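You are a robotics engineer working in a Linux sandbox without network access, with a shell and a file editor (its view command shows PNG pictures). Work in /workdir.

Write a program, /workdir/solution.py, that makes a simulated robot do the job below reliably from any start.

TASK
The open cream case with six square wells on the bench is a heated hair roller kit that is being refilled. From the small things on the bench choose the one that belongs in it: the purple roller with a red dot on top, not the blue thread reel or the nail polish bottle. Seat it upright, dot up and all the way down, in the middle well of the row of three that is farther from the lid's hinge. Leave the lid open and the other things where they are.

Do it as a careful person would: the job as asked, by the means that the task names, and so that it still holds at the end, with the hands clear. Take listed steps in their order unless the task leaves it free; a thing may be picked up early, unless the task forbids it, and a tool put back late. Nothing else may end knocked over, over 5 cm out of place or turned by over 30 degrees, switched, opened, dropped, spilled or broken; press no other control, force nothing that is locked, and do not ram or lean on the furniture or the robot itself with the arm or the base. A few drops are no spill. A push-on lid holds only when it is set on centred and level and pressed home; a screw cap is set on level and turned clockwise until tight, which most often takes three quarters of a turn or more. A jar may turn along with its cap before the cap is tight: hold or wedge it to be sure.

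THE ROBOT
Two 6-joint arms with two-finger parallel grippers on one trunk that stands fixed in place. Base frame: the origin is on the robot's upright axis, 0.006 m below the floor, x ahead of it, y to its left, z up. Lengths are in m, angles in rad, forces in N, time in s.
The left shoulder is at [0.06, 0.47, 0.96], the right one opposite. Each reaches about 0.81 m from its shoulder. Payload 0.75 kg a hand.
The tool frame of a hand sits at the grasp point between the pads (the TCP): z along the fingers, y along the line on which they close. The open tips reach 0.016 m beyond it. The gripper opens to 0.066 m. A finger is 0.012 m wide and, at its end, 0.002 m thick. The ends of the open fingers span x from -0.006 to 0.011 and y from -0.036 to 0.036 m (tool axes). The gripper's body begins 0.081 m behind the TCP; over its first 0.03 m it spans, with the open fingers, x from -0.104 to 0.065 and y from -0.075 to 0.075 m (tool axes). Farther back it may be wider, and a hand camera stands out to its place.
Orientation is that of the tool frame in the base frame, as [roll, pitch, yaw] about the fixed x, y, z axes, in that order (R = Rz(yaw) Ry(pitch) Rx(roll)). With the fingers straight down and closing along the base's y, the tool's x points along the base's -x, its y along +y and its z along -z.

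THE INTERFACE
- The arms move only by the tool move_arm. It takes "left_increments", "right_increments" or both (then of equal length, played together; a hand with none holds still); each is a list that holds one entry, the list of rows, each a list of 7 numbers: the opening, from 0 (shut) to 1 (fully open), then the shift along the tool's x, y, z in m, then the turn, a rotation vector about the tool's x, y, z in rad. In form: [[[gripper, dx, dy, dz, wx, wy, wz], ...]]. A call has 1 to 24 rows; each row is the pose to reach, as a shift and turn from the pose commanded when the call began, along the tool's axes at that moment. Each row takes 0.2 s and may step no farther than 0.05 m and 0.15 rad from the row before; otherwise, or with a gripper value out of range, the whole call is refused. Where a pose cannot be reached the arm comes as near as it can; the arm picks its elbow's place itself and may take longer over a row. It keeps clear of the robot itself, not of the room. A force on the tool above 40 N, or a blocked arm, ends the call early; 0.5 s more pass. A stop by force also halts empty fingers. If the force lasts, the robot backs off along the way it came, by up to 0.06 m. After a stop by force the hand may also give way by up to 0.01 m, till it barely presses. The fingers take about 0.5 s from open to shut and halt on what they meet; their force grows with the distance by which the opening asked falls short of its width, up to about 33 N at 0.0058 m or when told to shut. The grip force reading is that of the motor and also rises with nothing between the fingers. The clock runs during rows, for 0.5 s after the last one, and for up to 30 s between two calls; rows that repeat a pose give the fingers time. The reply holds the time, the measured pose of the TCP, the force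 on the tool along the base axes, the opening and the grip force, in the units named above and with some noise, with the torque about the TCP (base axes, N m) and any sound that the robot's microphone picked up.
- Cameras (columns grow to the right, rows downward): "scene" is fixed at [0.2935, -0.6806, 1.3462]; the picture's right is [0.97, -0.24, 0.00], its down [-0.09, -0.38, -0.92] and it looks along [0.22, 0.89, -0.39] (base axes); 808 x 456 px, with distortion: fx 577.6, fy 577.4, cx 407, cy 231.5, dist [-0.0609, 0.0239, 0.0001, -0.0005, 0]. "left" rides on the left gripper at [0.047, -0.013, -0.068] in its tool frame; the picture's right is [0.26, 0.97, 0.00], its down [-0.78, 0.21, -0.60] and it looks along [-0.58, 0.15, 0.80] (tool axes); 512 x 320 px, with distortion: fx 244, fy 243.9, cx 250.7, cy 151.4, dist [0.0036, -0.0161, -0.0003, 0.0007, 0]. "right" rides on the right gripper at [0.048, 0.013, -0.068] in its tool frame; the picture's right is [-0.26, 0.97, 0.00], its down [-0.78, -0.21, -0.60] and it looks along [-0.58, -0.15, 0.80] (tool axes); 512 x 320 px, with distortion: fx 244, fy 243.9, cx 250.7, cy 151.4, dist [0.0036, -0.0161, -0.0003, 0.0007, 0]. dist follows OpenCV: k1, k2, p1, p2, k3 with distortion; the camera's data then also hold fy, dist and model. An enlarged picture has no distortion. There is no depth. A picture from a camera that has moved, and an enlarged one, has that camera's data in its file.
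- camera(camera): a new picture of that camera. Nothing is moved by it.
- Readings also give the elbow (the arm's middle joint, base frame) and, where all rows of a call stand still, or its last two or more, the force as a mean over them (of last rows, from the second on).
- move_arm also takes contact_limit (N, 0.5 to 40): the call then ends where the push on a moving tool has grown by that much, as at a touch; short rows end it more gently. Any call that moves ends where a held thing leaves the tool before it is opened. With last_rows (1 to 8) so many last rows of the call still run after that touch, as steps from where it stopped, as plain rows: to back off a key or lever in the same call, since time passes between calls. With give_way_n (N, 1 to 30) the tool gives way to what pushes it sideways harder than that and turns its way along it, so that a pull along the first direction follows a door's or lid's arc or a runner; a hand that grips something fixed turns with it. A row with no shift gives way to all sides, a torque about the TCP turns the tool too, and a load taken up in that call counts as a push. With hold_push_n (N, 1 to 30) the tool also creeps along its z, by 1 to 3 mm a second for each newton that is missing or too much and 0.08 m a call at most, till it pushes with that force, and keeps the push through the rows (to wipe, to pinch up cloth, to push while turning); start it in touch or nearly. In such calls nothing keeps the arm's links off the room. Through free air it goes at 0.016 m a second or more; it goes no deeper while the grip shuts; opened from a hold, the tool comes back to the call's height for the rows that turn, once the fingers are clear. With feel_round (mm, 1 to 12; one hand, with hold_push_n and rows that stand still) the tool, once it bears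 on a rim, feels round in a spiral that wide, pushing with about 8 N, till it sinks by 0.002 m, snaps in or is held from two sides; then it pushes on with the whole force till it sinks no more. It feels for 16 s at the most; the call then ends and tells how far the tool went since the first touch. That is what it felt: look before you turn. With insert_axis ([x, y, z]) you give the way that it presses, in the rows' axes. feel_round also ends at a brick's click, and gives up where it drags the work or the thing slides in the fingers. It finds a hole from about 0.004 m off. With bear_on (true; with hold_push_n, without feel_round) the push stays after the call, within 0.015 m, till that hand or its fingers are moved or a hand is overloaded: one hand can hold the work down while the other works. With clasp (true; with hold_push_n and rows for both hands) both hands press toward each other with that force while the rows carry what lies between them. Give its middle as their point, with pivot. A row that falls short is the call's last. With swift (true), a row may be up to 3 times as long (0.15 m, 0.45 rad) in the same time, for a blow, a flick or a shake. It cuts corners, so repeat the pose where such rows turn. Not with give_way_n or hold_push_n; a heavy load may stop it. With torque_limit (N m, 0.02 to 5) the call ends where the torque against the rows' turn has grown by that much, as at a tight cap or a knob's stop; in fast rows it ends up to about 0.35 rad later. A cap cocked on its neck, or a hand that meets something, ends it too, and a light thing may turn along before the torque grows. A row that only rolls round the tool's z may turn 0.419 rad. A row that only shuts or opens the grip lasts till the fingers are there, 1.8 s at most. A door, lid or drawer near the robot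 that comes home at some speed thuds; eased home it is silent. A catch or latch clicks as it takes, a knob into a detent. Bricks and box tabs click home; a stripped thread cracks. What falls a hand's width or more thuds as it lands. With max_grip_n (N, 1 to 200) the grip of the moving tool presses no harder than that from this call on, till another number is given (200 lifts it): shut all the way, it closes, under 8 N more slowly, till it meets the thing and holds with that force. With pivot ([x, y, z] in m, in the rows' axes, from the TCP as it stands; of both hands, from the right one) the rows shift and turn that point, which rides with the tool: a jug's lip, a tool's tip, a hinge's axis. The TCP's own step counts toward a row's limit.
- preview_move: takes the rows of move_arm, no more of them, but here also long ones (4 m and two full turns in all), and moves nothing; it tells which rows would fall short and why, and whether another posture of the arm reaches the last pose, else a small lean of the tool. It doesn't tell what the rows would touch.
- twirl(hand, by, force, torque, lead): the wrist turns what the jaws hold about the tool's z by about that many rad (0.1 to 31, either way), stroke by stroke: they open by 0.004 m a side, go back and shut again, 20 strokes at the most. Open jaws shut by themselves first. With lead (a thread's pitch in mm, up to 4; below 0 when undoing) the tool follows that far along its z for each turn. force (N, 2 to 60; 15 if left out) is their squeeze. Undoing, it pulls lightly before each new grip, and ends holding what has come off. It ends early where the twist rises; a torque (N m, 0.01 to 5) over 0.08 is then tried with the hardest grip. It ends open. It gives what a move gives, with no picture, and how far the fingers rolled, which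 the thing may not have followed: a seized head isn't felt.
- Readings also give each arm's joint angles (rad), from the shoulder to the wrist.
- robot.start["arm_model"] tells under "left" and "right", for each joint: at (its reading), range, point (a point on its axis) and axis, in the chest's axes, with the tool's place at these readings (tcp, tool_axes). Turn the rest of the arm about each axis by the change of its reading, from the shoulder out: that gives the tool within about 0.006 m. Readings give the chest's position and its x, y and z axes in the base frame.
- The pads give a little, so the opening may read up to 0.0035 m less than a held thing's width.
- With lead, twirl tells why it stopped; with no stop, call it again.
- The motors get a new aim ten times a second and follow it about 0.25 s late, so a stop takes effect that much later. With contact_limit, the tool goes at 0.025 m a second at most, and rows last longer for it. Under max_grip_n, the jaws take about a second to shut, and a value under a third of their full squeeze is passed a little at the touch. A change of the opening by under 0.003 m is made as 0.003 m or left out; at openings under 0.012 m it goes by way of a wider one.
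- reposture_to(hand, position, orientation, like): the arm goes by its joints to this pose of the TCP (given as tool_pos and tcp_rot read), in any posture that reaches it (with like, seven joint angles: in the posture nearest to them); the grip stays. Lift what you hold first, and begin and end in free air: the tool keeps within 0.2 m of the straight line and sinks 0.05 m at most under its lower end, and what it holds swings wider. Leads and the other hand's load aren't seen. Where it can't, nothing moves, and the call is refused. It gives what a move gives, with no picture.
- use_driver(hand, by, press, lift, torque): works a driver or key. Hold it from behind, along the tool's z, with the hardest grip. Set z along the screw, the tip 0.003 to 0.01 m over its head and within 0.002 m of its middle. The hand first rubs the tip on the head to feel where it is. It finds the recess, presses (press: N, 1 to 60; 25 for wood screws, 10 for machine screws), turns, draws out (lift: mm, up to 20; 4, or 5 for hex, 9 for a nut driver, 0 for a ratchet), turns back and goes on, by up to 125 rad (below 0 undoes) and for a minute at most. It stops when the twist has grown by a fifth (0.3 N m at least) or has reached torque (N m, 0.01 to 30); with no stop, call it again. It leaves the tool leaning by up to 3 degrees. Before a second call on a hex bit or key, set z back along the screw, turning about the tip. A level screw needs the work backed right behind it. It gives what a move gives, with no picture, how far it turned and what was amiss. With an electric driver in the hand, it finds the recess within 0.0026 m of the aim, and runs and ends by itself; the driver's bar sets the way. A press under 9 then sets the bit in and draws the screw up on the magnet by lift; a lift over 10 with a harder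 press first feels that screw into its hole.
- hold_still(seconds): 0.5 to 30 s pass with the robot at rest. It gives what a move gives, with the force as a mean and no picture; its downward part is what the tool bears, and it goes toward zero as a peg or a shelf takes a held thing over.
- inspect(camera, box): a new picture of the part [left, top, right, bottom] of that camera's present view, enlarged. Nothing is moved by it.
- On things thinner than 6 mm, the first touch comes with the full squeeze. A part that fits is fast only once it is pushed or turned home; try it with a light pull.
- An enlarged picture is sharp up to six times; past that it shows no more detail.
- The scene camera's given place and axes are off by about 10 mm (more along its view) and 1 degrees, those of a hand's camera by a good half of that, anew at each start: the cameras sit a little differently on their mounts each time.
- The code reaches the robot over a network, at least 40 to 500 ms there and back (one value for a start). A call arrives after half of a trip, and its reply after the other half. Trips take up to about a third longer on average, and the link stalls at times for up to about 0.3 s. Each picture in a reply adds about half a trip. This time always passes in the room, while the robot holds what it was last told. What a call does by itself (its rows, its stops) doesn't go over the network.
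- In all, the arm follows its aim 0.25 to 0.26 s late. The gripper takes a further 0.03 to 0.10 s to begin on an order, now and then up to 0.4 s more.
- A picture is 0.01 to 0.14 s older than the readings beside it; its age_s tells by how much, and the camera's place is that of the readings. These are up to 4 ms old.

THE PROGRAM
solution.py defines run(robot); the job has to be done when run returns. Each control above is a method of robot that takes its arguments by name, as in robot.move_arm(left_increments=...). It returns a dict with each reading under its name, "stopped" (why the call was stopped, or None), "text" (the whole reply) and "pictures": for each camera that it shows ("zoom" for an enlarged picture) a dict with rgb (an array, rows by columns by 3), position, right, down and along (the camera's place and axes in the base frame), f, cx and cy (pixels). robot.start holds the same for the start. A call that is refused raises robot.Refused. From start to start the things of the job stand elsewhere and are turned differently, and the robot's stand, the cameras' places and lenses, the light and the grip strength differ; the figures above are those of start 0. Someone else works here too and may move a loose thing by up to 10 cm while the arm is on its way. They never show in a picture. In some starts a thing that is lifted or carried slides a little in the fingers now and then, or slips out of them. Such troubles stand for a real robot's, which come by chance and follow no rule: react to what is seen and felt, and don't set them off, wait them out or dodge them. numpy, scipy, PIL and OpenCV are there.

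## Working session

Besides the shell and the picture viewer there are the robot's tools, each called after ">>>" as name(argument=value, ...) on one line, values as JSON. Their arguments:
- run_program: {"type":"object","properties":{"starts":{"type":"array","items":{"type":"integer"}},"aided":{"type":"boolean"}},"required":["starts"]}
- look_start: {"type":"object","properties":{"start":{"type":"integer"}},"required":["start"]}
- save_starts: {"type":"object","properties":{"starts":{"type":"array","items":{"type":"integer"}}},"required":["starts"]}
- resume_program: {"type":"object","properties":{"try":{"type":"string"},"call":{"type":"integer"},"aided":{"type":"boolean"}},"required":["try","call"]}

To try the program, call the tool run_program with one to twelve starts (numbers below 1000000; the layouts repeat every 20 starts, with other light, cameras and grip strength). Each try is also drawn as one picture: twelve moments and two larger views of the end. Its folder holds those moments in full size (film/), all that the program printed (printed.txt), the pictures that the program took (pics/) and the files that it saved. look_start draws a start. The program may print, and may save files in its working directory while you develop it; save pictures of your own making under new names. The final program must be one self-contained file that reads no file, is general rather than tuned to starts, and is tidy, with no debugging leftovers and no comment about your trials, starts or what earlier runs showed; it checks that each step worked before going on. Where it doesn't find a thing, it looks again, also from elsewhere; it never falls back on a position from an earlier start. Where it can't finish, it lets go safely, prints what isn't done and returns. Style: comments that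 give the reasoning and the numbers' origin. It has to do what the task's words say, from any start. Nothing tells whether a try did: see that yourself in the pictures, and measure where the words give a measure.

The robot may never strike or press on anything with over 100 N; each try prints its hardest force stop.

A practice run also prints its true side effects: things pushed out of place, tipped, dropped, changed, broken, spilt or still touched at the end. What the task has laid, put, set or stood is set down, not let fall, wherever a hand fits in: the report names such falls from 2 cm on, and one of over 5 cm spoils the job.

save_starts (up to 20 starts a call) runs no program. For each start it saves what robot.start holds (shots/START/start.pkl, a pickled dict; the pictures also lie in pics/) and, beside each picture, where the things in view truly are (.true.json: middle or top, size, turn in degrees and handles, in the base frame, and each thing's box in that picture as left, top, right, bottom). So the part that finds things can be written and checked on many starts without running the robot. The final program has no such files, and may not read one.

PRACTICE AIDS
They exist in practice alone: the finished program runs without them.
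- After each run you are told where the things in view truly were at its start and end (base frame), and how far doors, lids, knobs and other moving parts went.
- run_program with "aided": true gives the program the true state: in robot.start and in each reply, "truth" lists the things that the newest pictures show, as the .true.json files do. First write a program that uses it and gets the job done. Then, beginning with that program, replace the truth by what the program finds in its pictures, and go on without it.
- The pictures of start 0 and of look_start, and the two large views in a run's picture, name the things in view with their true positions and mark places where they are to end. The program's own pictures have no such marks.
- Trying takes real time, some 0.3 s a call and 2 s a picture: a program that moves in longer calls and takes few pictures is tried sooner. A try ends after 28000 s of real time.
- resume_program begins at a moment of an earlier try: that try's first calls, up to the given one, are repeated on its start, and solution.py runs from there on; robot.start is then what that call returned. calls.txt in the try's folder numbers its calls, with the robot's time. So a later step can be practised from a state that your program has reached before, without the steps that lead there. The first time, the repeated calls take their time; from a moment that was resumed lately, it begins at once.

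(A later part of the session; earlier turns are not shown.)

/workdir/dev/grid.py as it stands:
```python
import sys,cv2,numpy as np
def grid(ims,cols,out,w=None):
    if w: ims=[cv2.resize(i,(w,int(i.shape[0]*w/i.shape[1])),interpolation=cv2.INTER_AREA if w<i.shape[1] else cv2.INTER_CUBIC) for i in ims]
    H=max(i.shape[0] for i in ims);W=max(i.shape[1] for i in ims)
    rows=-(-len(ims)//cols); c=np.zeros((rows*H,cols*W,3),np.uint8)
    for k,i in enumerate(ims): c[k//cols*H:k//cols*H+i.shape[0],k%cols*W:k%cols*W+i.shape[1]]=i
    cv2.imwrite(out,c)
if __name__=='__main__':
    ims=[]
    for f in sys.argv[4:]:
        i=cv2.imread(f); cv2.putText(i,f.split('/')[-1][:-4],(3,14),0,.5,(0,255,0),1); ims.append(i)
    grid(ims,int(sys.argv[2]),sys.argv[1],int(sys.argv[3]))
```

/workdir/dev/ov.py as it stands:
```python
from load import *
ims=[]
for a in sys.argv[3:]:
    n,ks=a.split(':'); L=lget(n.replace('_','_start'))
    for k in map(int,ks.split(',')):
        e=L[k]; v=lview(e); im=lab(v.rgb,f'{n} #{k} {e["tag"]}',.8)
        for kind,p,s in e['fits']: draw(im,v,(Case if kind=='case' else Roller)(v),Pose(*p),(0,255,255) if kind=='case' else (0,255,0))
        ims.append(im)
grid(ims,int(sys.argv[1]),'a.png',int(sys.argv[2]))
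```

>>> run_program(starts=[80,81,83,84,85,88,89,90,91,92,95,99])

```text
start 80: the program ran to its end; ended at 128 s after 64 calls; force stops 0; side effects: none; picture: runs/012_start80/film.png
truly, at the start (base frame, m): hair roller middle [0.549, -0.137, 0.888], turned -27.0 degrees; roller set front middle well top [0.598, 0.078, 0.9], turned -94.0 degrees; thread reel middle [0.462, -0.023, 0.876], turned 176.0 degrees; lid middle [0.455, -0.133, 0.906], turned 176.0 degrees; roller set switch middle [0.553, 0.021, 0.881], turned to -0.0 degrees (shut 0.0, open 16.0); nail polish bottle middle [0.455, -0.133, 0.873], turned 176.0 degrees; heated roller set middle [0.629, 0.076, 0.885], turned -94.0 degrees
truly, at the end (base frame, m): hair roller middle [0.599, 0.076, 0.932], turned -42.0 degrees; roller set front middle well top [0.598, 0.078, 0.9], turned -94.0 degrees; lid middle [0.455, -0.133, 0.906], turned 176.0 degrees; nail polish bottle middle [0.455, -0.133, 0.873], turned 176.0 degrees; shoe polisher switch middle [0.594, 0.419, 0.955], turned to -0.0 degrees (shut 0.0, open 16.0); thread reel middle [0.462, -0.023, 0.876], turned 176.0 degrees; shoe duster middle [0.573, -0.277, 0.859], its own corners [[0.707, -0.212, 0.86], [0.45, -0.203, 0.859], [0.441, -0.335, 0.859], [0.698, -0.343, 0.861]], 100% lying open; polishing brush middle [0.663, 0.29, 0.981], turned to 0.0 degrees (shut 0.0, open 360.0); shoe polisher middle [0.667, 0.36, 0.972], turned -94.0 degrees; roller set switch middle [0.553, 0.021, 0.881], turned to -0.0 degrees (shut 0.0, open 16.0); heated roller set middle [0.629, 0.076, 0.885], turned -94.0 degrees
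truly, parts that move: roller set switch turns from 0 (shut) to 16 (open) degrees: -0 at the start, -0 to -0 on the way, -0 at the end; polishing brush turns from 0 (shut) to 360 (open) degrees: 0 at the start, 0 to 0 on the way, 0 at the end; heated roller set lid turns from 0 (shut) to 100 (open) degrees: 88.6 at the start, 88.6 to 88.6 on the way, 88.6 at the end; shoe polisher switch turns from 0 (shut) to 16 (open) degrees: -0 at the start, -0 to -0 on the way, -0 at the end; locker three door turns from 0 (shut) to 88 (open) degrees: 0 at the start, 0 to 0 on the way, 0 at the end; locker four door turns from 0 (shut) to 88 (open) degrees: 0 at the start, 0 to 0 on the way, 0 at the end; valet bench left top drawer slides from 0 (shut) to 320 (open) mm: 0 at the start, 0 to 0 on the way, 0 at the end
Starting over: the roller is no longer where it was.
Starting over: the roller is no longer where it was.
Starting over: the roller is no longer where it was.
The roller is seated in the front middle well.

start 81: the program ran to its end; ended at 75 s after 45 calls; force stops 0; side effects: none; picture: runs/012_start81/film.png
truly, at the start (base frame, m): hair roller middle [0.458, -0.091, 0.886], turned 73.0 degrees; roller set front middle well top [0.527, 0.12, 0.898], turned -89.0 degrees; thread reel middle [0.4, 0.006, 0.874], turned -178.0 degrees; lid middle [0.403, -0.104, 0.905], turned -178.0 degrees; roller set switch middle [0.486, 0.059, 0.88], turned to -0.0 degrees (shut 0.0, open 16.0); nail polish bottle middle [0.403, -0.104, 0.871], turned -178.0 degrees; heated roller set middle [0.557, 0.12, 0.883], turned -89.0 degrees; polishing brush middle [0.572, 0.336, 0.979], turned to 0.0 degrees (shut 0.0, open 360.0); heated roller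 set lid middle [0.68, 0.124, 0.984], turned to 92.7 degrees (shut 0.0, open 100.0); shoe polisher switch middle [0.491, 0.459, 0.954], turned to -0.0 degrees (shut 0.0, open 16.0)
truly, at the end (base frame, m): hair roller middle [0.528, 0.118, 0.93], turned 121.0 degrees; roller set front middle well top [0.527, 0.12, 0.898], turned -89.0 degrees; lid middle [0.403, -0.104, 0.905], turned -178.0 degrees; shoe polisher switch middle [0.491, 0.459, 0.954], turned to -0.0 degrees (shut 0.0, open 16.0); nail polish bottle middle [0.403, -0.104, 0.871], turned -178.0 degrees; polishing brush middle [0.572, 0.336, 0.979], turned to 0.0 degrees (shut 0.0, open 360.0); shoe polisher middle [0.57, 0.406, 0.971], turned -88.0 degrees; shoe duster middle [0.534, -0.237, 0.857], its own corners [[0.661, -0.159, 0.859], [0.405, -0.174, 0.857], [0.408, -0.306, 0.858], [0.664, -0.291, 0.859]], 100% lying open; thread reel middle [0.4, 0.006, 0.874], turned -178.0 degrees; roller set switch middle [0.486, 0.059, 0.88], turned to -0.0 degrees (shut 0.0, open 16.0); heated roller set middle [0.557, 0.12, 0.883], turned -89.0 degrees; heated roller set lid middle [0.68, 0.124, 0.984], turned to 92.7 degrees (shut 0.0, open 100.0)
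truly, parts that move: roller set switch turns from 0 (shut) to 16 (open) degrees: -0 at the start, -0 to -0 on the way, -0 at the end; polishing brush turns from 0 (shut) to 360 (open) degrees: 0 at the start, 0 to 0 on the way, 0 at the end; heated roller set lid turns from 0 (shut) to 100 (open) degrees: 92.7 at the start, 92.7 to 92.7 on the way, 92.7 at the end; shoe polisher switch turns from 0 (shut) to 16 (open) degrees: -0 at the start, -0 to -0 on the way, -0 at the end; locker three door turns from 0 (shut) to 88 (open) degrees: 0 at the start, 0 to 0 on the way, 0 at the end
The roller is seated in the front middle well.

start 83: the program ran to its end; ended at 102 s after 59 calls; force stops 0; side effects: none; picture: runs/012_start83/film.png
truly, at the start (base frame, m): hair roller middle [0.518, 0.008, 0.889], turned -43.0 degrees; roller set front middle well top [0.572, 0.156, 0.901], turned -84.0 degrees; lid middle [0.466, -0.076, 0.908], turned -174.0 degrees; nail polish bottle middle [0.466, -0.076, 0.874], turned -174.0 degrees; thread reel middle [0.455, 0.033, 0.877], turned -174.0 degrees; roller set switch middle [0.537, 0.092, 0.883], turned to -0.0 degrees (shut 0.0, open 16.0); heated roller set middle [0.603, 0.159, 0.886], turned -84.0 degrees; shoe duster middle [0.607, -0.199, 0.86], its own corners [[0.728, -0.112, 0.862], [0.473, -0.146, 0.86], [0.486, -0.277, 0.861], [0.741, -0.243, 0.862]], 100% lying open; polishing brush middle [0.6, 0.375, 0.982], turned to 0.0 degrees (shut 0.0, open 360.0)
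truly, at the end (base frame, m): hair roller middle [0.573, 0.155, 0.933], turned 14.0 degrees; roller set front middle well top [0.572, 0.156, 0.901], turned -84.0 degrees; shoe polisher switch middle [0.511, 0.492, 0.957], turned to -0.0 degrees (shut 0.0, open 16.0); polishing brush middle [0.6, 0.375, 0.982], turned to 0.0 degrees (shut 0.0, open 360.0); lid middle [0.466, -0.076, 0.908], turned -174.0 degrees; nail polish bottle middle [0.466, -0.076, 0.874], turned -174.0 degrees; shoe polisher middle [0.593, 0.445, 0.974], turned -84.0 degrees; roller set switch middle [0.537, 0.092, 0.883], turned to -0.0 degrees (shut 0.0, open 16.0); thread reel middle [0.455, 0.033, 0.877], turned -174.0 degrees; heated roller set middle [0.603, 0.159, 0.886], turned -84.0 degrees; shoe duster middle [0.607, -0.199, 0.86], its own corners [[0.728, -0.112, 0.862], [0.473, -0.146, 0.86], [0.486, -0.277, 0.861], [0.741, -0.243, 0.862]], 100% lying open; heated roller set lid middle [0.727, 0.172, 0.986], turned to 94.3 degrees (shut 0.0, open 100.0)
truly, parts that move: roller set switch turns from 0 (shut) to 16 (open) degrees: -0 at the start, -0 to -0 on the way, -0 at the end; polishing brush turns from 0 (shut) to 360 (open) degrees: 0 at the start, 0 to 0 on the way, 0 at the end; heated roller set lid turns from 0 (shut) to 100 (open) degrees: 94.2 at the start, 94.2 to 94.3 on the way, 94.3 at the end; shoe polisher switch turns from 0 (shut) to 16 (open) degrees: -0 at the start, -0 to -0 on the way, -0 at the end; locker three door turns from 0 (shut) to 88 (open) degrees: 0 at the start, 0 to 0 on the way, 0 at the end; locker two door turns from 0 (shut) to 88 (open) degrees: 0 at the start, 0 to 0 on the way, 0 at the end; valet bench left top drawer slides from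 0 (shut) to 320 (open) mm: 0 at the start, 0 to 0 on the way, 0 at the end
Starting over: the roller slipped out of the fingers.
Starting over: the roller is no longer where it was.
The roller is seated in the front middle well.

start 84: the program ran to its end; ended at 112 s after 59 calls; force stops 0; side effects: none; picture: runs/012_start84/film.png
truly, at the start (base frame, m): hair roller middle [0.595, -0.127, 0.884], turned -43.0 degrees; roller set front middle well top [0.572, 0.095, 0.896], turned -90.0 degrees; thread reel middle [0.442, -0.015, 0.872], turned -180.0 degrees; roller set switch middle [0.53, 0.035, 0.878], turned to -0.0 degrees (shut 0.0, open 16.0); lid middle [0.443, -0.125, 0.903], turned -180.0 degrees; nail polish bottle middle [0.443, -0.125, 0.869], turned -180.0 degrees; heated roller set middle [0.602, 0.095, 0.881], turned -90.0 degrees; polishing brush middle [0.622, 0.31, 0.977], turned to 0.0 degrees (shut 0.0, open 360.0)
truly, at the end (base frame, m): hair roller middle [0.571, 0.095, 0.928], turned 8.0 degrees; roller set front middle well top [0.572, 0.095, 0.896], turned -90.0 degrees; lid middle [0.443, -0.125, 0.903], turned -180.0 degrees; nail polish bottle middle [0.443, -0.125, 0.869], turned -180.0 degrees; polishing brush middle [0.622, 0.31, 0.977], turned to 0.0 degrees (shut 0.0, open 360.0); thread reel middle [0.442, -0.015, 0.872], turned -180.0 degrees; shoe polisher middle [0.621, 0.38, 0.969], turned -90.0 degrees; shoe duster middle [0.57, -0.262, 0.855], its own corners [[0.699, -0.187, 0.857], [0.442, -0.196, 0.855], [0.443, -0.328, 0.856], [0.699, -0.319, 0.857]], 100% lying open; roller set switch middle [0.53, 0.035, 0.878], turned to -0.0 degrees (shut 0.0, open 16.0); heated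 roller set middle [0.602, 0.095, 0.881], turned -90.0 degrees
truly, parts that move: roller set switch turns from 0 (shut) to 16 (open) degrees: -0 at the start, -0 to -0 on the way, -0 at the end; polishing brush turns from 0 (shut) to 360 (open) degrees: 0 at the start, 0 to 0 on the way, 0 at the end; heated roller set lid turns from 0 (shut) to 100 (open) degrees: 91.4 at the start, 91.4 to 91.4 on the way, 91.4 at the end; locker three door turns from 0 (shut) to 88 (open) degrees: 0 at the start, 0 to 0 on the way, 0 at the end
The roller is seated in the front middle well.

start 85: the program ran to its end; ended at 132 s after 81 calls; force stops 0; side effects: none; picture: runs/012_start85/film.png
truly, at the start (base frame, m): hair roller middle [0.639, -0.029, 0.883], turned 26.0 degrees; roller set front middle well top [0.548, 0.131, 0.895], turned -84.0 degrees; lid middle [0.443, -0.101, 0.901], turned -174.0 degrees; thread reel middle [0.431, 0.008, 0.871], turned -174.0 degrees; nail polish bottle middle [0.443, -0.101, 0.868], turned -174.0 degrees; roller set switch middle [0.513, 0.067, 0.877], turned to -0.0 degrees (shut 0.0, open 16.0); heated roller set middle [0.579, 0.134, 0.88], turned -84.0 degrees; polishing brush middle [0.576, 0.35, 0.976], turned to 0.0 degrees (shut 0.0, open 360.0); shoe duster middle [0.584, -0.224, 0.854], its own corners [[0.704, -0.137, 0.856], [0.45, -0.172, 0.854], [0.463, -0.303, 0.854], [0.718, -0.268, 0.856]], 100% lying open
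truly, at the end (base frame, m): hair roller middle [0.55, 0.13, 0.927], turned 27.0 degrees; roller set front middle well top [0.548, 0.131, 0.895], turned -84.0 degrees; polishing brush middle [0.576, 0.35, 0.976], turned to 0.0 degrees (shut 0.0, open 360.0); lid middle [0.443, -0.101, 0.901], turned -174.0 degrees; nail polish bottle middle [0.443, -0.101, 0.868], turned -174.0 degrees; shoe polisher middle [0.569, 0.42, 0.968], turned -84.0 degrees; roller set switch middle [0.513, 0.067, 0.877], turned to -0.0 degrees (shut 0.0, open 16.0); heated roller set middle [0.579, 0.134, 0.88], turned -84.0 degrees; thread reel middle [0.431, 0.008, 0.871], turned -174.0 degrees; shoe duster middle [0.584, -0.224, 0.854], its own corners [[0.704, -0.137, 0.856], [0.45, -0.172, 0.854], [0.463, -0.303, 0.854], [0.718, -0.268, 0.856]], 100% lying open; heated roller set lid middle [0.708, 0.148, 0.976], turned to 98.1 degrees (shut 0.0, open 100.0)
truly, parts that move: roller set switch turns from 0 (shut) to 16 (open) degrees: -0 at the start, -0 to -0 on the way, -0 at the end; polishing brush turns from 0 (shut) to 360 (open) degrees: 0 at the start, 0 to 0 on the way, 0 at the end; heated roller set lid turns from 0 (shut) to 100 (open) degrees: 98 at the start, 98 to 98.1 on the way, 98.1 at the end; locker three door turns from 0 (shut) to 88 (open) degrees: 0 at the start, 0 to 0 on the way, 0 at the end; locker two door turns from 0 (shut) to 88 (open) degrees: 0 at the start, 0 to 0 on the way, 0 at the end; valet bench left top drawer slides from 0 (shut) to 320 (open) mm: 0 at the start, 0 to 0 on the way, 0 at the end
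The roller is seated in the front middle well.

start 88: the program ran to its end; ended at 110 s after 64 calls; force stops 0; side effects: none; picture: runs/012_start88/film.png
truly, at the start (base frame, m): hair roller middle [0.59, -0.112, 0.875], turned 164.0 degrees; roller set front middle well top [0.542, 0.125, 0.887], turned -85.0 degrees; thread reel middle [0.422, 0.004, 0.863], turned -175.0 degrees; roller set switch middle [0.505, 0.061, 0.869], turned to -0.0 degrees (shut 0.0, open 16.0); lid middle [0.432, -0.106, 0.893], turned -175.0 degrees; nail polish bottle middle [0.432, -0.106, 0.86], turned -175.0 degrees; heated roller set middle [0.572, 0.127, 0.872], turned -85.0 degrees; polishing brush middle [0.573, 0.343, 0.968], turned to 0.0 degrees (shut 0.0, open 360.0)
truly, at the end (base frame, m): hair roller middle [0.542, 0.123, 0.919], turned -153.0 degrees; roller set front middle well top [0.542, 0.125, 0.887], turned -85.0 degrees; shoe polisher switch middle [0.485, 0.461, 0.943], turned to -0.0 degrees (shut 0.0, open 16.0); lid middle [0.432, -0.106, 0.893], turned -175.0 degrees; polishing brush middle [0.573, 0.343, 0.968], turned to 0.0 degrees (shut 0.0, open 360.0); nail polish bottle middle [0.432, -0.106, 0.86], turned -175.0 degrees; shoe polisher middle [0.567, 0.413, 0.96], turned -85.0 degrees; thread reel middle [0.422, 0.004, 0.863], turned -175.0 degrees; roller set switch middle [0.505, 0.061, 0.869], turned to -0.0 degrees (shut 0.0, open 16.0); heated roller set middle [0.572, 0.127, 0.872], turned -85.0 degrees; shoe duster middle [0.57, -0.231, 0.846], its own corners [[0.693, -0.146, 0.848], [0.437, -0.176, 0.846], [0.448, -0.308, 0.846], [0.704, -0.277, 0.848]], 100% lying open; heated roller set lid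 middle [0.703, 0.139, 0.966], turned to 100.0 degrees (shut 0.0, open 100.0); valet bench left top drawer middle [0.469, 0.501, 0.7], slid to 0.0 (shut 0.0, open 0.32)
truly, parts that move: roller set switch turns from 0 (shut) to 16 (open) degrees: -0 at the start, -0 to -0 on the way, -0 at the end; polishing brush turns from 0 (shut) to 360 (open) degrees: 0 at the start, 0 to 0 on the way, 0 at the end; heated roller set lid turns from 0 (shut) to 100 (open) degrees: 100 at the start, 100 to 100 on the way, 100 at the end; locker three door turns from 0 (shut) to 88 (open) degrees: 0 at the start, 0 to 0 on the way, 0 at the end; valet bench left top drawer slides from 0 (shut) to 320 (open) mm: 0 at the start, 0 to 0 on the way, 0 at the end; shoe polisher switch turns from 0 (shut) to 16 (open) degrees: -0 at the start, -0 to -0 on the way, -0 at the end
The roller is seated in the front middle well.

start 89: the program ran to its end; ended at 506 s after 251 calls; force stops 0; side effects: thread reel tipped; thread reel was pushed out of place; picture: runs/012_start89/film.png
truly, at the start (base frame, m): hair roller middle [0.545, -0.046, 0.887], turned -159.0 degrees; roller set front middle well top [0.543, 0.116, 0.899], turned -90.0 degrees; thread reel middle [0.414, 0.006, 0.875], turned 180.0 degrees; roller set switch middle [0.501, 0.056, 0.881], turned to -0.0 degrees (shut 0.0, open 16.0); polishing brush middle [0.594, 0.331, 0.98], turned to 0.0 degrees (shut 0.0, open 360.0); heated roller set middle [0.574, 0.116, 0.884], turned -90.0 degrees; lid middle [0.414, -0.104, 0.905], turned 180.0 degrees; shoe polisher switch middle [0.517, 0.456, 0.955], turned to -0.0 degrees (shut 0.0, open 16.0); nail polish bottle middle [0.414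, -0.104, 0.872], turned 180.0 degrees; heated roller set lid middle [0.703, 0.116, 0.98], turned to 97.6 degrees (shut 0.0, open 100.0); locker three door middle [0.592, 0.1, 1.438], turned to 0.0 degrees (shut 0.0, open 88.0); shoe polisher middle [0.594, 0.401, 0.971], turned -90.0 degrees
truly, at the end (base frame, m): hair roller middle [0.42, -0.031, 0.876], turned 131.0 degrees; roller set front middle well top [0.543, 0.116, 0.899], turned -90.0 degrees; thread reel middle [0.374, 0.003, 0.869], turned 102.0 degrees; lid middle [0.414, -0.104, 0.905], turned 180.0 degrees; nail polish bottle middle [0.414, -0.104, 0.872], turned 180.0 degrees; roller set switch middle [0.501, 0.056, 0.881], turned to -0.0 degrees (shut 0.0, open 16.0); shoe duster middle [0.541, -0.241, 0.858], its own corners [[0.67, -0.167, 0.86], [0.413, -0.175, 0.858], [0.413, -0.307, 0.858], [0.67, -0.299, 0.86]], 100% lying open; heated roller set middle [0.574, 0.116, 0.884], turned -90.0 degrees
truly, parts that move: roller set switch turns from 0 (shut) to 16 (open) degrees: -0 at the start, -0 to -0 on the way, -0 at the end; polishing brush turns from 0 (shut) to 360 (open) degrees: 0 at the start, 0 to 0 on the way, 0 at the end; shoe polisher switch turns from 0 (shut) to 16 (open) degrees: -0 at the start, -0 to -0 on the way, -0 at the end; heated roller set lid turns from 0 (shut) to 100 (open) degrees: 97.6 at the start, 97.6 to 97.6 on the way, 97.6 at the end; locker three door turns from 0 (shut) to 88 (open) degrees: 0 at the start, 0 to 0 on the way, 0 at the end
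Starting over: the roller slipped out of the fingers.
Starting over: no hand can get at the roller.
Starting over: no hand can get at the roller.
Starting over: no hand can get at the roller.
Starting over: no hand can get at the roller.
Starting over: no hand can get at the roller.
Starting over: no hand can get at the roller.
Starting over: no hand can get at the roller.
Starting over: no hand can get at the roller.
Starting over: no hand can get at the roller.
Starting over: no hand can get at the roller.
Starting over: no hand can get at the roller.
Starting over: no hand can get at the roller.
Starting over: no hand can get at the roller.
Starting over: no hand can get at the roller.
Not done: the roller is not seated in its well (no hand can get at the roller).

start 90: the program ran to its end; ended at 185 s after 111 calls; force stops 0; side effects: none; picture: runs/012_start90/film.png
truly, at the start (base frame, m): hair roller middle [0.622, -0.095, 0.873], turned -131.0 degrees; roller set front middle well top [0.51, 0.091, 0.885], turned -88.0 degrees; thread reel middle [0.385, -0.024, 0.861], turned -178.0 degrees; roller set switch middle [0.471, 0.029, 0.867], turned to -0.0 degrees (shut 0.0, open 16.0); lid middle [0.39, -0.134, 0.891], turned -178.0 degrees; heated roller set middle [0.541, 0.092, 0.87], turned -88.0 degrees; nail polish bottle middle [0.39, -0.134, 0.858], turned -178.0 degrees; polishing brush middle [0.552, 0.308, 0.966], turned to 0.0 degrees (shut 0.0, open 360.0); heated roller set lid middle [0.669, 0.097, 0.967], turned to 97.3 degrees (shut 0.0, open 100.0); shoe polisher middle [0.55, 0.378, 0.958], turned -88.0 degrees
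truly, at the end (base frame, m): hair roller middle [0.512, 0.091, 0.917], turned -93.0 degrees; roller set front middle well top [0.51, 0.092, 0.885], turned -89.0 degrees; lid middle [0.39, -0.134, 0.891], turned -178.0 degrees; nail polish bottle middle [0.39, -0.134, 0.858], turned -178.0 degrees; polishing brush middle [0.552, 0.308, 0.966], turned to 0.0 degrees (shut 0.0, open 360.0); shoe polisher middle [0.55, 0.378, 0.958], turned -88.0 degrees; thread reel middle [0.385, -0.024, 0.861], turned -178.0 degrees; shoe duster middle [0.522, -0.266, 0.844], its own corners [[0.648, -0.186, 0.846], [0.392, -0.204, 0.844], [0.397, -0.336, 0.844], [0.653, -0.318, 0.846]], 100% lying open; roller set switch middle [0.469, 0.031, 0.867], turned to -0.0 degrees (shut 0.0, open 16.0); heated roller set middle [0.54, 0.093, 0.87], turned -89.0 degrees; heated roller set lid middle [0.669, 0.096, 0.966], turned to 97.7 degrees (shut 0.0, open 100.0); valet bench left top drawer middle [0.456, 0.471, 0.698], slid to 0.0 (shut 0.0, open 0.32)
truly, parts that move: roller set switch turns from 0 (shut) to 16 (open) degrees: -0 at the start, -0 to -0 on the way, -0 at the end; polishing brush turns from 0 (shut) to 360 (open) degrees: 0 at the start, 0 to 0 on the way, 0 at the end; heated roller set lid turns from 0 (shut) to 100 (open) degrees: 97.3 at the start, 97.3 to 97.7 on the way, 97.7 at the end; shoe polisher switch turns from 0 (shut) to 16 (open) degrees: -0 at the start, -0 to -0 on the way, -0 at the end; valet bench left top drawer slides from 0 (shut) to 320 (open) mm: 0 at the start, 0 to 0 on the way, 0 at the end
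Starting over: the roller is no longer where it was.
Starting over: the well is not where it was.
The roller is seated in the front middle well.

start 91: the program ran to its end; ended at 98 s after 65 calls; force stops 0; side effects: none; picture: runs/012_start91/film.png
truly, at the start (base frame, m): hair roller middle [0.664, -0.065, 0.884], turned -13.0 degrees; roller set front middle well top [0.509, 0.086, 0.896], turned -86.0 degrees; lid middle [0.395, -0.142, 0.902], turned -176.0 degrees; nail polish bottle middle [0.395, -0.142, 0.869], turned -176.0 degrees; thread reel middle [0.387, -0.033, 0.872], turned -176.0 degrees; polishing brush middle [0.545, 0.304, 0.977], turned to 0.0 degrees (shut 0.0, open 360.0); roller set switch middle [0.471, 0.023, 0.878], turned to -0.0 degrees (shut 0.0, open 16.0); shoe polisher switch middle [0.46, 0.423, 0.952], turned to -0.0 degrees (shut 0.0, open 16.0); heated roller set middle [0.54, 0.088, 0.881], turned -86.0 degrees; shoe polisher middle [0.541, 0.374, 0.968], turned -86.0 degrees; heated roller set lid middle [0.664, 0.096, 0.981], turned to 93.9 degrees (shut 0.0, open 100.0); shoe duster middle [0.531, -0.27, 0.855], its own corners [[0.655, -0.188, 0.857], [0.399, -0.213, 0.855], [0.407, -0.344, 0.855], [0.663, -0.319, 0.857]], 100% lying open; locker three door middle [0.559, 0.073, 1.435], turned to 0.0 degrees (shut 0.0, open 88.0); locker two door middle [0.541, 0.333, 1.435], turned to 0.0 degrees (shut 0.0, open 88.0)
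truly, at the end (base frame, m): hair roller middle [0.512, 0.084, 0.928], turned 38.0 degrees; roller set front middle well top [0.509, 0.086, 0.896], turned -86.0 degrees; lid middle [0.395, -0.142, 0.902], turned -176.0 degrees; shoe polisher switch middle [0.46, 0.423, 0.952], turned to -0.0 degrees (shut 0.0, open 16.0); nail polish bottle middle [0.395, -0.142, 0.869], turned -176.0 degrees; polishing brush middle [0.545, 0.304, 0.977], turned to 0.0 degrees (shut 0.0, open 360.0); thread reel middle [0.387, -0.033, 0.872], turned -176.0 degrees; shoe polisher middle [0.541, 0.374, 0.968], turned -86.0 degrees; shoe duster middle [0.531, -0.27, 0.855], its own corners [[0.655, -0.188, 0.857], [0.399, -0.213, 0.855], [0.407, -0.344, 0.855], [0.663, -0.319, 0.857]], 100% lying open; heated roller set middle [0.54, 0.088, 0.881], turned -86.0 degrees; roller set switch middle [0.471, 0.023, 0.878], turned to -0.0 degrees (shut 0.0, open 16.0); heated roller set lid middle [0.664, 0.096, 0.981], turned to 94.0 degrees (shut 0.0, open 100.0); valet bench left top drawer middle [0.445, 0.464, 0.709], slid to 0.0 (shut 0.0, open 0.32); locker two door middle [0.541, 0.333, 1.435], turned to 0.0 degrees (shut 0.0, open 88.0)
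truly, parts that move: polishing brush turns from 0 (shut) to 360 (open) degrees: 0 at the start, 0 to 0 on the way, 0 at the end; roller set switch turns from 0 (shut) to 16 (open) degrees: -0 at the start, -0 to -0 on the way, -0 at the end; shoe polisher switch turns from 0 (shut) to 16 (open) degrees: -0 at the start, -0 to -0 on the way, -0 at the end; heated roller set lid turns from 0 (shut) to 100 (open) degrees: 93.9 at the start, 93.9 to 94 on the way, 94 at the end; locker three door turns from 0 (shut) to 88 (open) degrees: 0 at the start, 0 to 0 on the way, 0 at the end; locker two door turns from 0 (shut) to 88 (open) degrees: 0 at the start, 0 to 0 on the way, 0 at the end; valet bench left top drawer slides from 0 (shut) to 320 (open) mm: 0 at the start, 0 to 0 on the way, 0 at the end
The roller is seated in the front middle well.

start 92: the program ran to its end; ended at 71 s after 42 calls; force stops 0; side effects: none; picture: runs/012_start92/film.png
truly, at the start (base frame, m): hair roller middle [0.567, -0.031, 0.892], turned 126.0 degrees; roller set front middle well top [0.502, 0.167, 0.904], turned -84.0 degrees; thread reel middle [0.385, 0.044, 0.88], turned -174.0 degrees; roller set switch middle [0.467, 0.103, 0.886], turned to -0.0 degrees (shut 0.0, open 16.0); heated roller set middle [0.533, 0.17, 0.889], turned -84.0 degrees; lid middle [0.397, -0.065, 0.91], turned -174.0 degrees; nail polish bottle middle [0.397, -0.065, 0.877], turned -174.0 degrees; polishing brush middle [0.53, 0.386, 0.985], turned to 0.0 degrees (shut 0.0, open 360.0); heated roller set lid middle [0.65, 0.183, 0.993], turned to 88.8 degrees (shut 0.0, open 100.0); shoe polisher middle [0.522, 0.456, 0.976], turned -84.0 degrees; locker three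 door middle [0.552, 0.156, 1.443], turned to 0.0 degrees (shut 0.0, open 88.0); heated roller set cord middle [0.674, 0.115, 0.87]
truly, at the end (base frame, m): hair roller middle [0.503, 0.166, 0.936], turned 130.0 degrees; roller set front middle well top [0.502, 0.167, 0.904], turned -84.0 degrees; polishing brush middle [0.53, 0.386, 0.985], turned to 0.0 degrees (shut 0.0, open 360.0); shoe polisher switch middle [0.44, 0.502, 0.96], turned to -0.0 degrees (shut 0.0, open 16.0); lid middle [0.397, -0.065, 0.91], turned -174.0 degrees; nail polish bottle middle [0.397, -0.065, 0.877], turned -174.0 degrees; shoe polisher middle [0.522, 0.456, 0.976], turned -84.0 degrees; roller set switch middle [0.467, 0.103, 0.886], turned to -0.0 degrees (shut 0.0, open 16.0); heated roller set middle [0.533, 0.17, 0.889], turned -84.0 degrees; thread reel middle [0.385, 0.044, 0.88], turned -174.0 degrees; shoe duster middle [0.538, -0.188, 0.863], its own corners [[0.659, -0.1, 0.865], [0.404, -0.135, 0.863], [0.418, -0.267, 0.863], [0.672, -0.231, 0.865]], 100% lying open; heated roller set lid middle [0.65, 0.183, 0.993], turned to 88.9 degrees (shut 0.0, open 100.0)
truly, parts that move: roller set switch turns from 0 (shut) to 16 (open) degrees: -0 at the start, -0 to -0 on the way, -0 at the end; polishing brush turns from 0 (shut) to 360 (open) degrees: 0 at the start, 0 to 0 on the way, 0 at the end; heated roller set lid turns from 0 (shut) to 100 (open) degrees: 88.8 at the start, 88.8 to 88.9 on the way, 88.9 at the end; locker three door turns from 0 (shut) to 88 (open) degrees: 0 at the start, 0 to 0 on the way, 0 at the end; locker two door turns from 0 (shut) to 88 (open) degrees: 0 at the start, 0 to 0 on the way, 0 at the end; shoe polisher switch turns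 from 0 (shut) to 16 (open) degrees: -0 at the start, -0 to -0 on the way, -0 at the end
The roller is seated in the front middle well.

start 95: the program ran to its end; ended at 160 s after 91 calls; force stops 0; side effects: none; picture: runs/012_start95/film.png
truly, at the start (base frame, m): hair roller middle [0.691, -0.076, 0.886], turned -11.0 degrees; roller set front middle well top [0.565, 0.09, 0.898], turned -94.0 degrees; lid middle [0.421, -0.121, 0.904], turned 176.0 degrees; nail polish bottle middle [0.421, -0.121, 0.871], turned 176.0 degrees; thread reel middle [0.429, -0.011, 0.874], turned 176.0 degrees; roller set switch middle [0.519, 0.033, 0.88], turned to -0.0 degrees (shut 0.0, open 16.0); heated roller set middle [0.596, 0.088, 0.883], turned -94.0 degrees; shoe duster middle [0.539, -0.266, 0.857], its own corners [[0.673, -0.2, 0.859], [0.416, -0.191, 0.857], [0.407, -0.323, 0.857], [0.664, -0.332, 0.859]], 100% lying open; polishing brush middle [0.63, 0.301, 0.979], turned to 0.0 degrees (shut 0.0, open 360.0)
truly, at the end (base frame, m): hair roller middle [0.567, 0.134, 0.93], turned -46.0 degrees; roller set front middle well top [0.567, 0.135, 0.898], turned -112.0 degrees; lid middle [0.421, -0.121, 0.904], turned 176.0 degrees; nail polish bottle middle [0.421, -0.121, 0.871], turned 176.0 degrees; shoe polisher switch middle [0.561, 0.431, 0.954], turned to -0.0 degrees (shut 0.0, open 16.0); polishing brush middle [0.63, 0.301, 0.979], turned to 0.0 degrees (shut 0.0, open 360.0); roller set switch middle [0.506, 0.095, 0.88], turned to -0.0 degrees (shut 0.0, open 16.0); shoe duster middle [0.539, -0.266, 0.857], its own corners [[0.673, -0.2, 0.859], [0.416, -0.191, 0.857], [0.407, -0.323, 0.857], [0.664, -0.332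, 0.859]], 100% lying open; thread reel middle [0.429, -0.011, 0.874], turned 176.0 degrees; shoe polisher middle [0.635, 0.371, 0.971], turned -94.0 degrees; heated roller set middle [0.595, 0.123, 0.883], turned -112.0 degrees
truly, parts that move: roller set switch turns from 0 (shut) to 16 (open) degrees: -0 at the start, -0 to -0 on the way, -0 at the end; polishing brush turns from 0 (shut) to 360 (open) degrees: 0 at the start, 0 to 0 on the way, 0 at the end; heated roller set lid turns from 0 (shut) to 100 (open) degrees: 95.8 at the start, 95.8 to 100 on the way, 100 at the end; shoe polisher switch turns from 0 (shut) to 16 (open) degrees: -0 at the start, -0 to -0 on the way, -0 at the end; locker three door turns from 0 (shut) to 88 (open) degrees: 0 at the start, 0 to 0 on the way, 0 at the end; valet bench left top drawer slides from 0 (shut) to 320 (open) mm: 0 at the start, 0 to 0 on the way, 0 at the end
Starting over: the well is not where it was.
The roller is seated in the front middle well.

start 99: the program ran to its end; ended at 86 s after 53 calls; force stops 0; side effects: none; picture: runs/012_start99/film.png
truly, at the start (base frame, m): hair roller middle [0.459, -0.161, 0.874], turned -154.0 degrees; roller set front middle well top [0.505, 0.082, 0.886], turned -88.0 degrees; lid middle [0.383, -0.142, 0.892], turned -178.0 degrees; nail polish bottle middle [0.383, -0.142, 0.859], turned -178.0 degrees; thread reel middle [0.38, -0.032, 0.862], turned -178.0 degrees; shoe duster middle [0.515, -0.274, 0.845], its own corners [[0.642, -0.196, 0.847], [0.385, -0.212, 0.845], [0.39, -0.344, 0.845], [0.646, -0.327, 0.847]], 100% lying open; roller set switch middle [0.465, 0.021, 0.868], turned to -0.0 degrees (shut 0.0,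 open 16.0); heated roller set middle [0.536, 0.083, 0.871], turned -88.0 degrees; polishing brush middle [0.548, 0.299, 0.967], turned to 0.0 degrees (shut 0.0, open 360.0); heated roller set lid middle [0.661, 0.088, 0.97], turned to 94.7 degrees (shut 0.0, open 100.0); locker four door middle [0.563, -0.192, 1.425], turned to 0.0 degrees (shut 0.0, open 88.0); locker three door middle [0.554, 0.068, 1.425], turned to 0.0 degrees (shut 0.0, open 88.0)
truly, at the end (base frame, m): hair roller middle [0.508, 0.081, 0.918], turned -90.0 degrees; roller set front middle well top [0.505, 0.082, 0.886], turned -88.0 degrees; lid middle [0.383, -0.142, 0.892], turned -178.0 degrees; shoe polisher switch middle [0.466, 0.421, 0.942], turned to -0.0 degrees (shut 0.0, open 16.0); nail polish bottle middle [0.383, -0.142, 0.859], turned -178.0 degrees; polishing brush middle [0.548, 0.299, 0.967], turned to 0.0 degrees (shut 0.0, open 360.0); thread reel middle [0.38, -0.032, 0.862], turned -178.0 degrees; shoe polisher middle [0.546, 0.369, 0.958], turned -88.0 degrees; shoe duster middle [0.515, -0.274, 0.845], its own corners [[0.642, -0.196, 0.847], [0.385, -0.212, 0.845], [0.39, -0.344, 0.845], [0.646, -0.327, 0.847]], 100% lying open; roller set switch middle [0.465, 0.021, 0.868], turned to -0.0 degrees (shut 0.0, open 16.0); heated roller set middle [0.536, 0.083, 0.871], turned -88.0 degrees; heated roller set lid middle [0.661, 0.088, 0.97], turned to 94.7 degrees (shut 0.0, open 100.0); valet bench left top drawer middle [0.453, 0.462, 0.699], slid to 0.0 (shut 0.0, open 0.32); locker two door middle [0.545, 0.328, 1.425], turned to 0.0 degrees (shut 0.0, open 88.0)
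truly, parts that move: roller set switch turns from 0 (shut) to 16 (open) degrees: -0 at the start, -0 to -0 on the way, -0 at the end; polishing brush turns from 0 (shut) to 360 (open) degrees: 0 at the start, 0 to 0 on the way, 0 at the end; heated roller set lid turns from 0 (shut) to 100 (open) degrees: 94.7 at the start, 94.7 to 94.7 on the way, 94.7 at the end; locker four door turns from 0 (shut) to 88 (open) degrees: 0 at the start, 0 to 0 on the way, 0 at the end; locker three door turns from 0 (shut) to 88 (open) degrees: 0 at the start, 0 to 0 on the way, 0 at the end; locker two door turns from 0 (shut) to 88 (open) degrees: 0 at the start, 0 to 0 on the way, 0 at the end; shoe polisher switch turns from 0 (shut) to 16 (open) degrees: -0 at the start, -0 to -0 on the way, -0 at the end; valet bench left top drawer slides from 0 (shut) to 320 (open) mm: 0 at the start, 0 to 0 on the way, 0 at the end
The roller is seated in the front middle well.
```

```bash
cd /workdir/runs && grep -v "spot" 012_start95/trace.txt | sed -n 1,48p | cut -c1-140; echo; grep -v spot 012_start89/trace.txt | grep -A14 -m1 PLAN | cut -c1-140; grep -v spot 012_start89/trace.txt | grep  "PLAN\|slip"| cut -c1-140
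```

```text
#2 ['survey_case'] case 0.78 0.99 [582.4 94.7 896.9] [2.5 1.7]
move r [ 263 -249 1058] t11 s391 err [-2. -1.9 4. ]
move l [ 456 149 1028] t9 s544 err [0.6 0.1 5.9]
#3 ['survey_case'] case 0.77 0.89 [593.2 88.8 906.6] [1.6 3.3]
CAL left [0. 0. 0.] [-1.7 -1.9 2.8] mount 0.98
move l [ 303 294 1074] t11 s408 err [-2.6 1.6 2.7]
move r [457 -19 989] t29 s540 err [ 0.4 -0.8 4.4]
#4 ['ready'] case 0.72 0.92 [593.9 91.3 912.1] [-1.4 0.3]
CAL right [ 0.7 -2.1 3.4] [0.1 0.8 2.5] mount 1.00
move r [ 349 -67 1004] t5 s534 err [-1.4 -0.4 1.4]
move r [ 555 -125 976] t25 s552 err [-0.1 1.5 0.9]
#6 ['see_roller'] roller 0.69 1.00 [691.5 -79.3 851.8] [2.9 1.3]
PLAN right bench 5.3+21.7 t59 0.056 [458 49 905] {'reel': [432, -14], 'bottle': [425, -127]}
move r [ 651 -102 943] t59 s528 err [-0.5 2.2 -1.1]
#7 ['pick'] roller 0.89 0.65 [693.8 -75.6 855. ] [-0.8 -0.2]
move r [689 -77 905] t59 s569 err [-0.2 1.5 -0.9]
#8 ['pick'] roller 0.89 0.84 [690.2 -77.2 857. ] [1.7 0.7]
move r [687 -78 907] t59 s567 err [-1.3 -0.4 -6. ]
#9 ['pick'] roller 0.83 0.91 [689.9 -77. 856.9] [1.7 0.7]
move r [687 -78 907] t59 s567 err [ 0.7 -0.7 -1.7]
#10 ['pick'] roller 0.89 0.83 [690.5 -77.1 857. ] [2. 0.8]
GRIP right 0.0 0.0398
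#11 ['pick'] roller 0.90 0.72 [691.6 -77. 858.9] [1.9 0.9]
move r [688 -78 928] t60 s569 err [-0.4 0.5 -2.8]
#12 ['carry'] roller 0.82 0.72 [692. -75.9 876.4] [1.4 0.5]
move r [458 49 943] t59 s488 err [ 139.5 -123.3 -18.8]
#13 ['carry'] roller 0.86 0.72 [601.2 -72.4 875.2] [1.8 1.6]
move r [458 49 907] t59 s483 err [17.5 -9.2 -0.7]
move r [458 49 901] t59 s483 err [12. -6.1 5. ]
GRIP right 0.066 0.0656
move r [416 -19 977] t60 s415 err [-1. 1.5 -6.4]
move r [ 268 -254 1074] t11 s399 err [ 2.2 -2.6 1.5]
move l [ 384 103 1008] t5 s538 err [0.6 0.8 0.4]
#14 ['see_roller'] roller 0.90 1.00 [469.2 43.7 860. ] [-2.1 4.1]
PLAN left seats 2.0+0.8 t35 0.056 [564 88 950] {'reel': [432, -14], 'bottle': [425, -127]}
move l [442 60 965] t35 s486 err [-0.9 -1.9 0.5]
#15 ['pick'] roller 0.94 0.85 [474. 52.1 852.3] [-0.1 1.1]
move l [448 67 957] t35 s482 err [-0.7 0. -1.3]
#16 ['pick'] roller 0.82 0.89 [474.3 51.9 852.7] [-0.1 1.1]
move l [472 53 904] t35 s492 err [-1.6 -0.2 -1.8]
#17 ['pick'] roller 0.87 1.00 [474.3 53.7 852.8] [-0.2 1.1]
GRIP left 0.0 0.0399
#18 ['pick'] roller 0.93 0.74 [475.3 50.4 854. ] [-0.4 2.1]
move l [473 52 984] t35 s517 err [ 0.4 -0.3 0.9]
#19 ['carry'] roller 0.95 0.73 [475.9 50. 935. ] [-0.8 2. ]
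move l [564 88 984] t35 s557 err [ 0.2 -0.3 -2.6]
#20 ['carry'] roller 0.91 0.73 [566.3 86. 931.6] [-0.4 1.9]
#21 ['seat'] roller 0.92 0.73 [566.3 86. 931.6] [-0.5 2. ]

PLAN right bench 0.2+16.1 t29 0.066 [481 -50 895] {'reel': [410, 7], 'bottle': [418, -103]}
move r [525 -62 950] t29 s545 err [-0.3 -1.2 -2.7]
#10 ['pick'] roller 0.90 0.90 [542.4 -46. 850.9] [0.2 1. ]
move r [541 -46 895] t29 s554 err [-1.5 1.2 -2.3]
#11 ['pick'] roller 0.81 1.00 [542.1 -45.1 852.1] [-0.1 0.9]
move r [541 -45 896] t29 s554 err [-0.4 0.2 1.1]
#12 ['pick'] roller 0.85 1.00 [541.8 -45.6 851.9] [0.2 1.1]
GRIP right 0.0 0.0396
#13 ['pick'] roller 0.93 0.68 [541.3 -45.4 852. ] [0.4 0.4]
move r [540 -45 917] t29 s559 err [-0.4 -0.9 -4.7]
#14 ['carry'] roller 0.88 0.67 [540.9 -46.4 867.2] [0.5 0.4]
move r [481 -50 917] t29 s520 err [ 0.3 -0.1 -2.8]
#15 ['carry'] roller 0.96 0.70 [482.7 -50.3 869.1] [0.1 0.1]
move r [481 -50 897] t29 s516 err [-0.6 0.1 1.4]
move r [481 -50 893] t29 s515 err [0.2 1.1 4.9]
PLAN right bench 0.2+16.1 t29 0.066 [481 -50 895] {'reel': [410, 7], 'bottle': [418, -103]}
PLAN left seats 4.8+0.8 t40 0.056 [540 119 947] {'reel': [410, 7], 'bottle': [418, -103]}
! move the roller slipped out of the fingers
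! carry the roller slipped out of the fingers
```

```bash
cd /workdir/runs && sed -n 20,32p 012_start95/calls.txt | cut -c1-420; ls 012_start95 012_start95/film; grep -v spot 012_start89/trace.txt | grep -A16 "PLAN left" | cut -c1-140
```

```text
20 36.4 s move_arm
21 36.5 s camera
22 37.8 s move_arm
23 37.9 s camera
24 39.9 s move_arm
25 40.1 s camera
26 42.1 s move_arm
27 42.2 s camera
28 48.1 s move_arm
29 49.1 s move_arm
30 50.6 s move_arm
31 51.7 s move_arm
32 54.4 s move_arm
012_start95:
calls.txt
film
film.png
log.pkl
pics
printed.txt
solution.py
trace.txt

012_start95/film:
00_0s.png
01_13s.png
02_31s.png
03_42s.png
04_54s.png
05_68s.png
06_85s.png
07_97s.png
08_109s.png
09_126s.png
10_150s.png
11_160s.png
PLAN left seats 4.8+0.8 t40 0.056 [540 119 947] {'reel': [410, 7], 'bottle': [418, -103]}
move l [455 -29 954] t40 s541 err [ 0.4 0.5 -1. ]
#17 ['pick'] roller 0.98 0.64 [485.1 -46.5 849.8] [0.1 0.4]
move l [483 -45 901] t40 s556 err [-0.7 -0.6 -0.9]
#18 ['pick'] roller 0.94 0.84 [485. -45.9 851.1] [0.5 0.3]
GRIP left 0.0 0.04
#19 ['pick'] roller 0.98 0.59 [485.7 -47.3 851.4] [ 0.7 -0. ]
move l [483 -46 981] t39 s577 err [ 1.4 1.8 -4.8]
#20 ['carry'] roller 0.98 0.59 [487.2 -45.4 927.2] [ 0.6 -0.2]
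! move the roller slipped out of the fingers
! carry the roller slipped out of the fingers
move l [ 419 71 1048] t39 s481 err [ 0.3 0.2 -5.3]
move l [ 365 108 1001] t5 s517 err [ 0.6 -0.4 -1.3]
#21 ['see_roller'] roller 0.66 0.88 [389.8 -43.1 882.7] [46.6 32.5]
move l [ 332 46 1001] t5 s543 err [ 0.6 0.2 -1.5]
#22 ['see_roller'] roller 0.85 1.00 [408.2 -55.3 856.5] [30.7 45.6]
move l [296 -4 992] t9 s554 err [ 0.5 0.7 -0.6]
```

```bash
cd /workdir/dev && python ov.py 3 420 012_95:12,13 012_89:20,21,22 012_95:6 && cp a.png b.png && python grid.py a.png 2 600 ../runs/012_start95/film/03_42s.png ../runs/012_start95/film/04_54s.png
```

```text
(no output)
```

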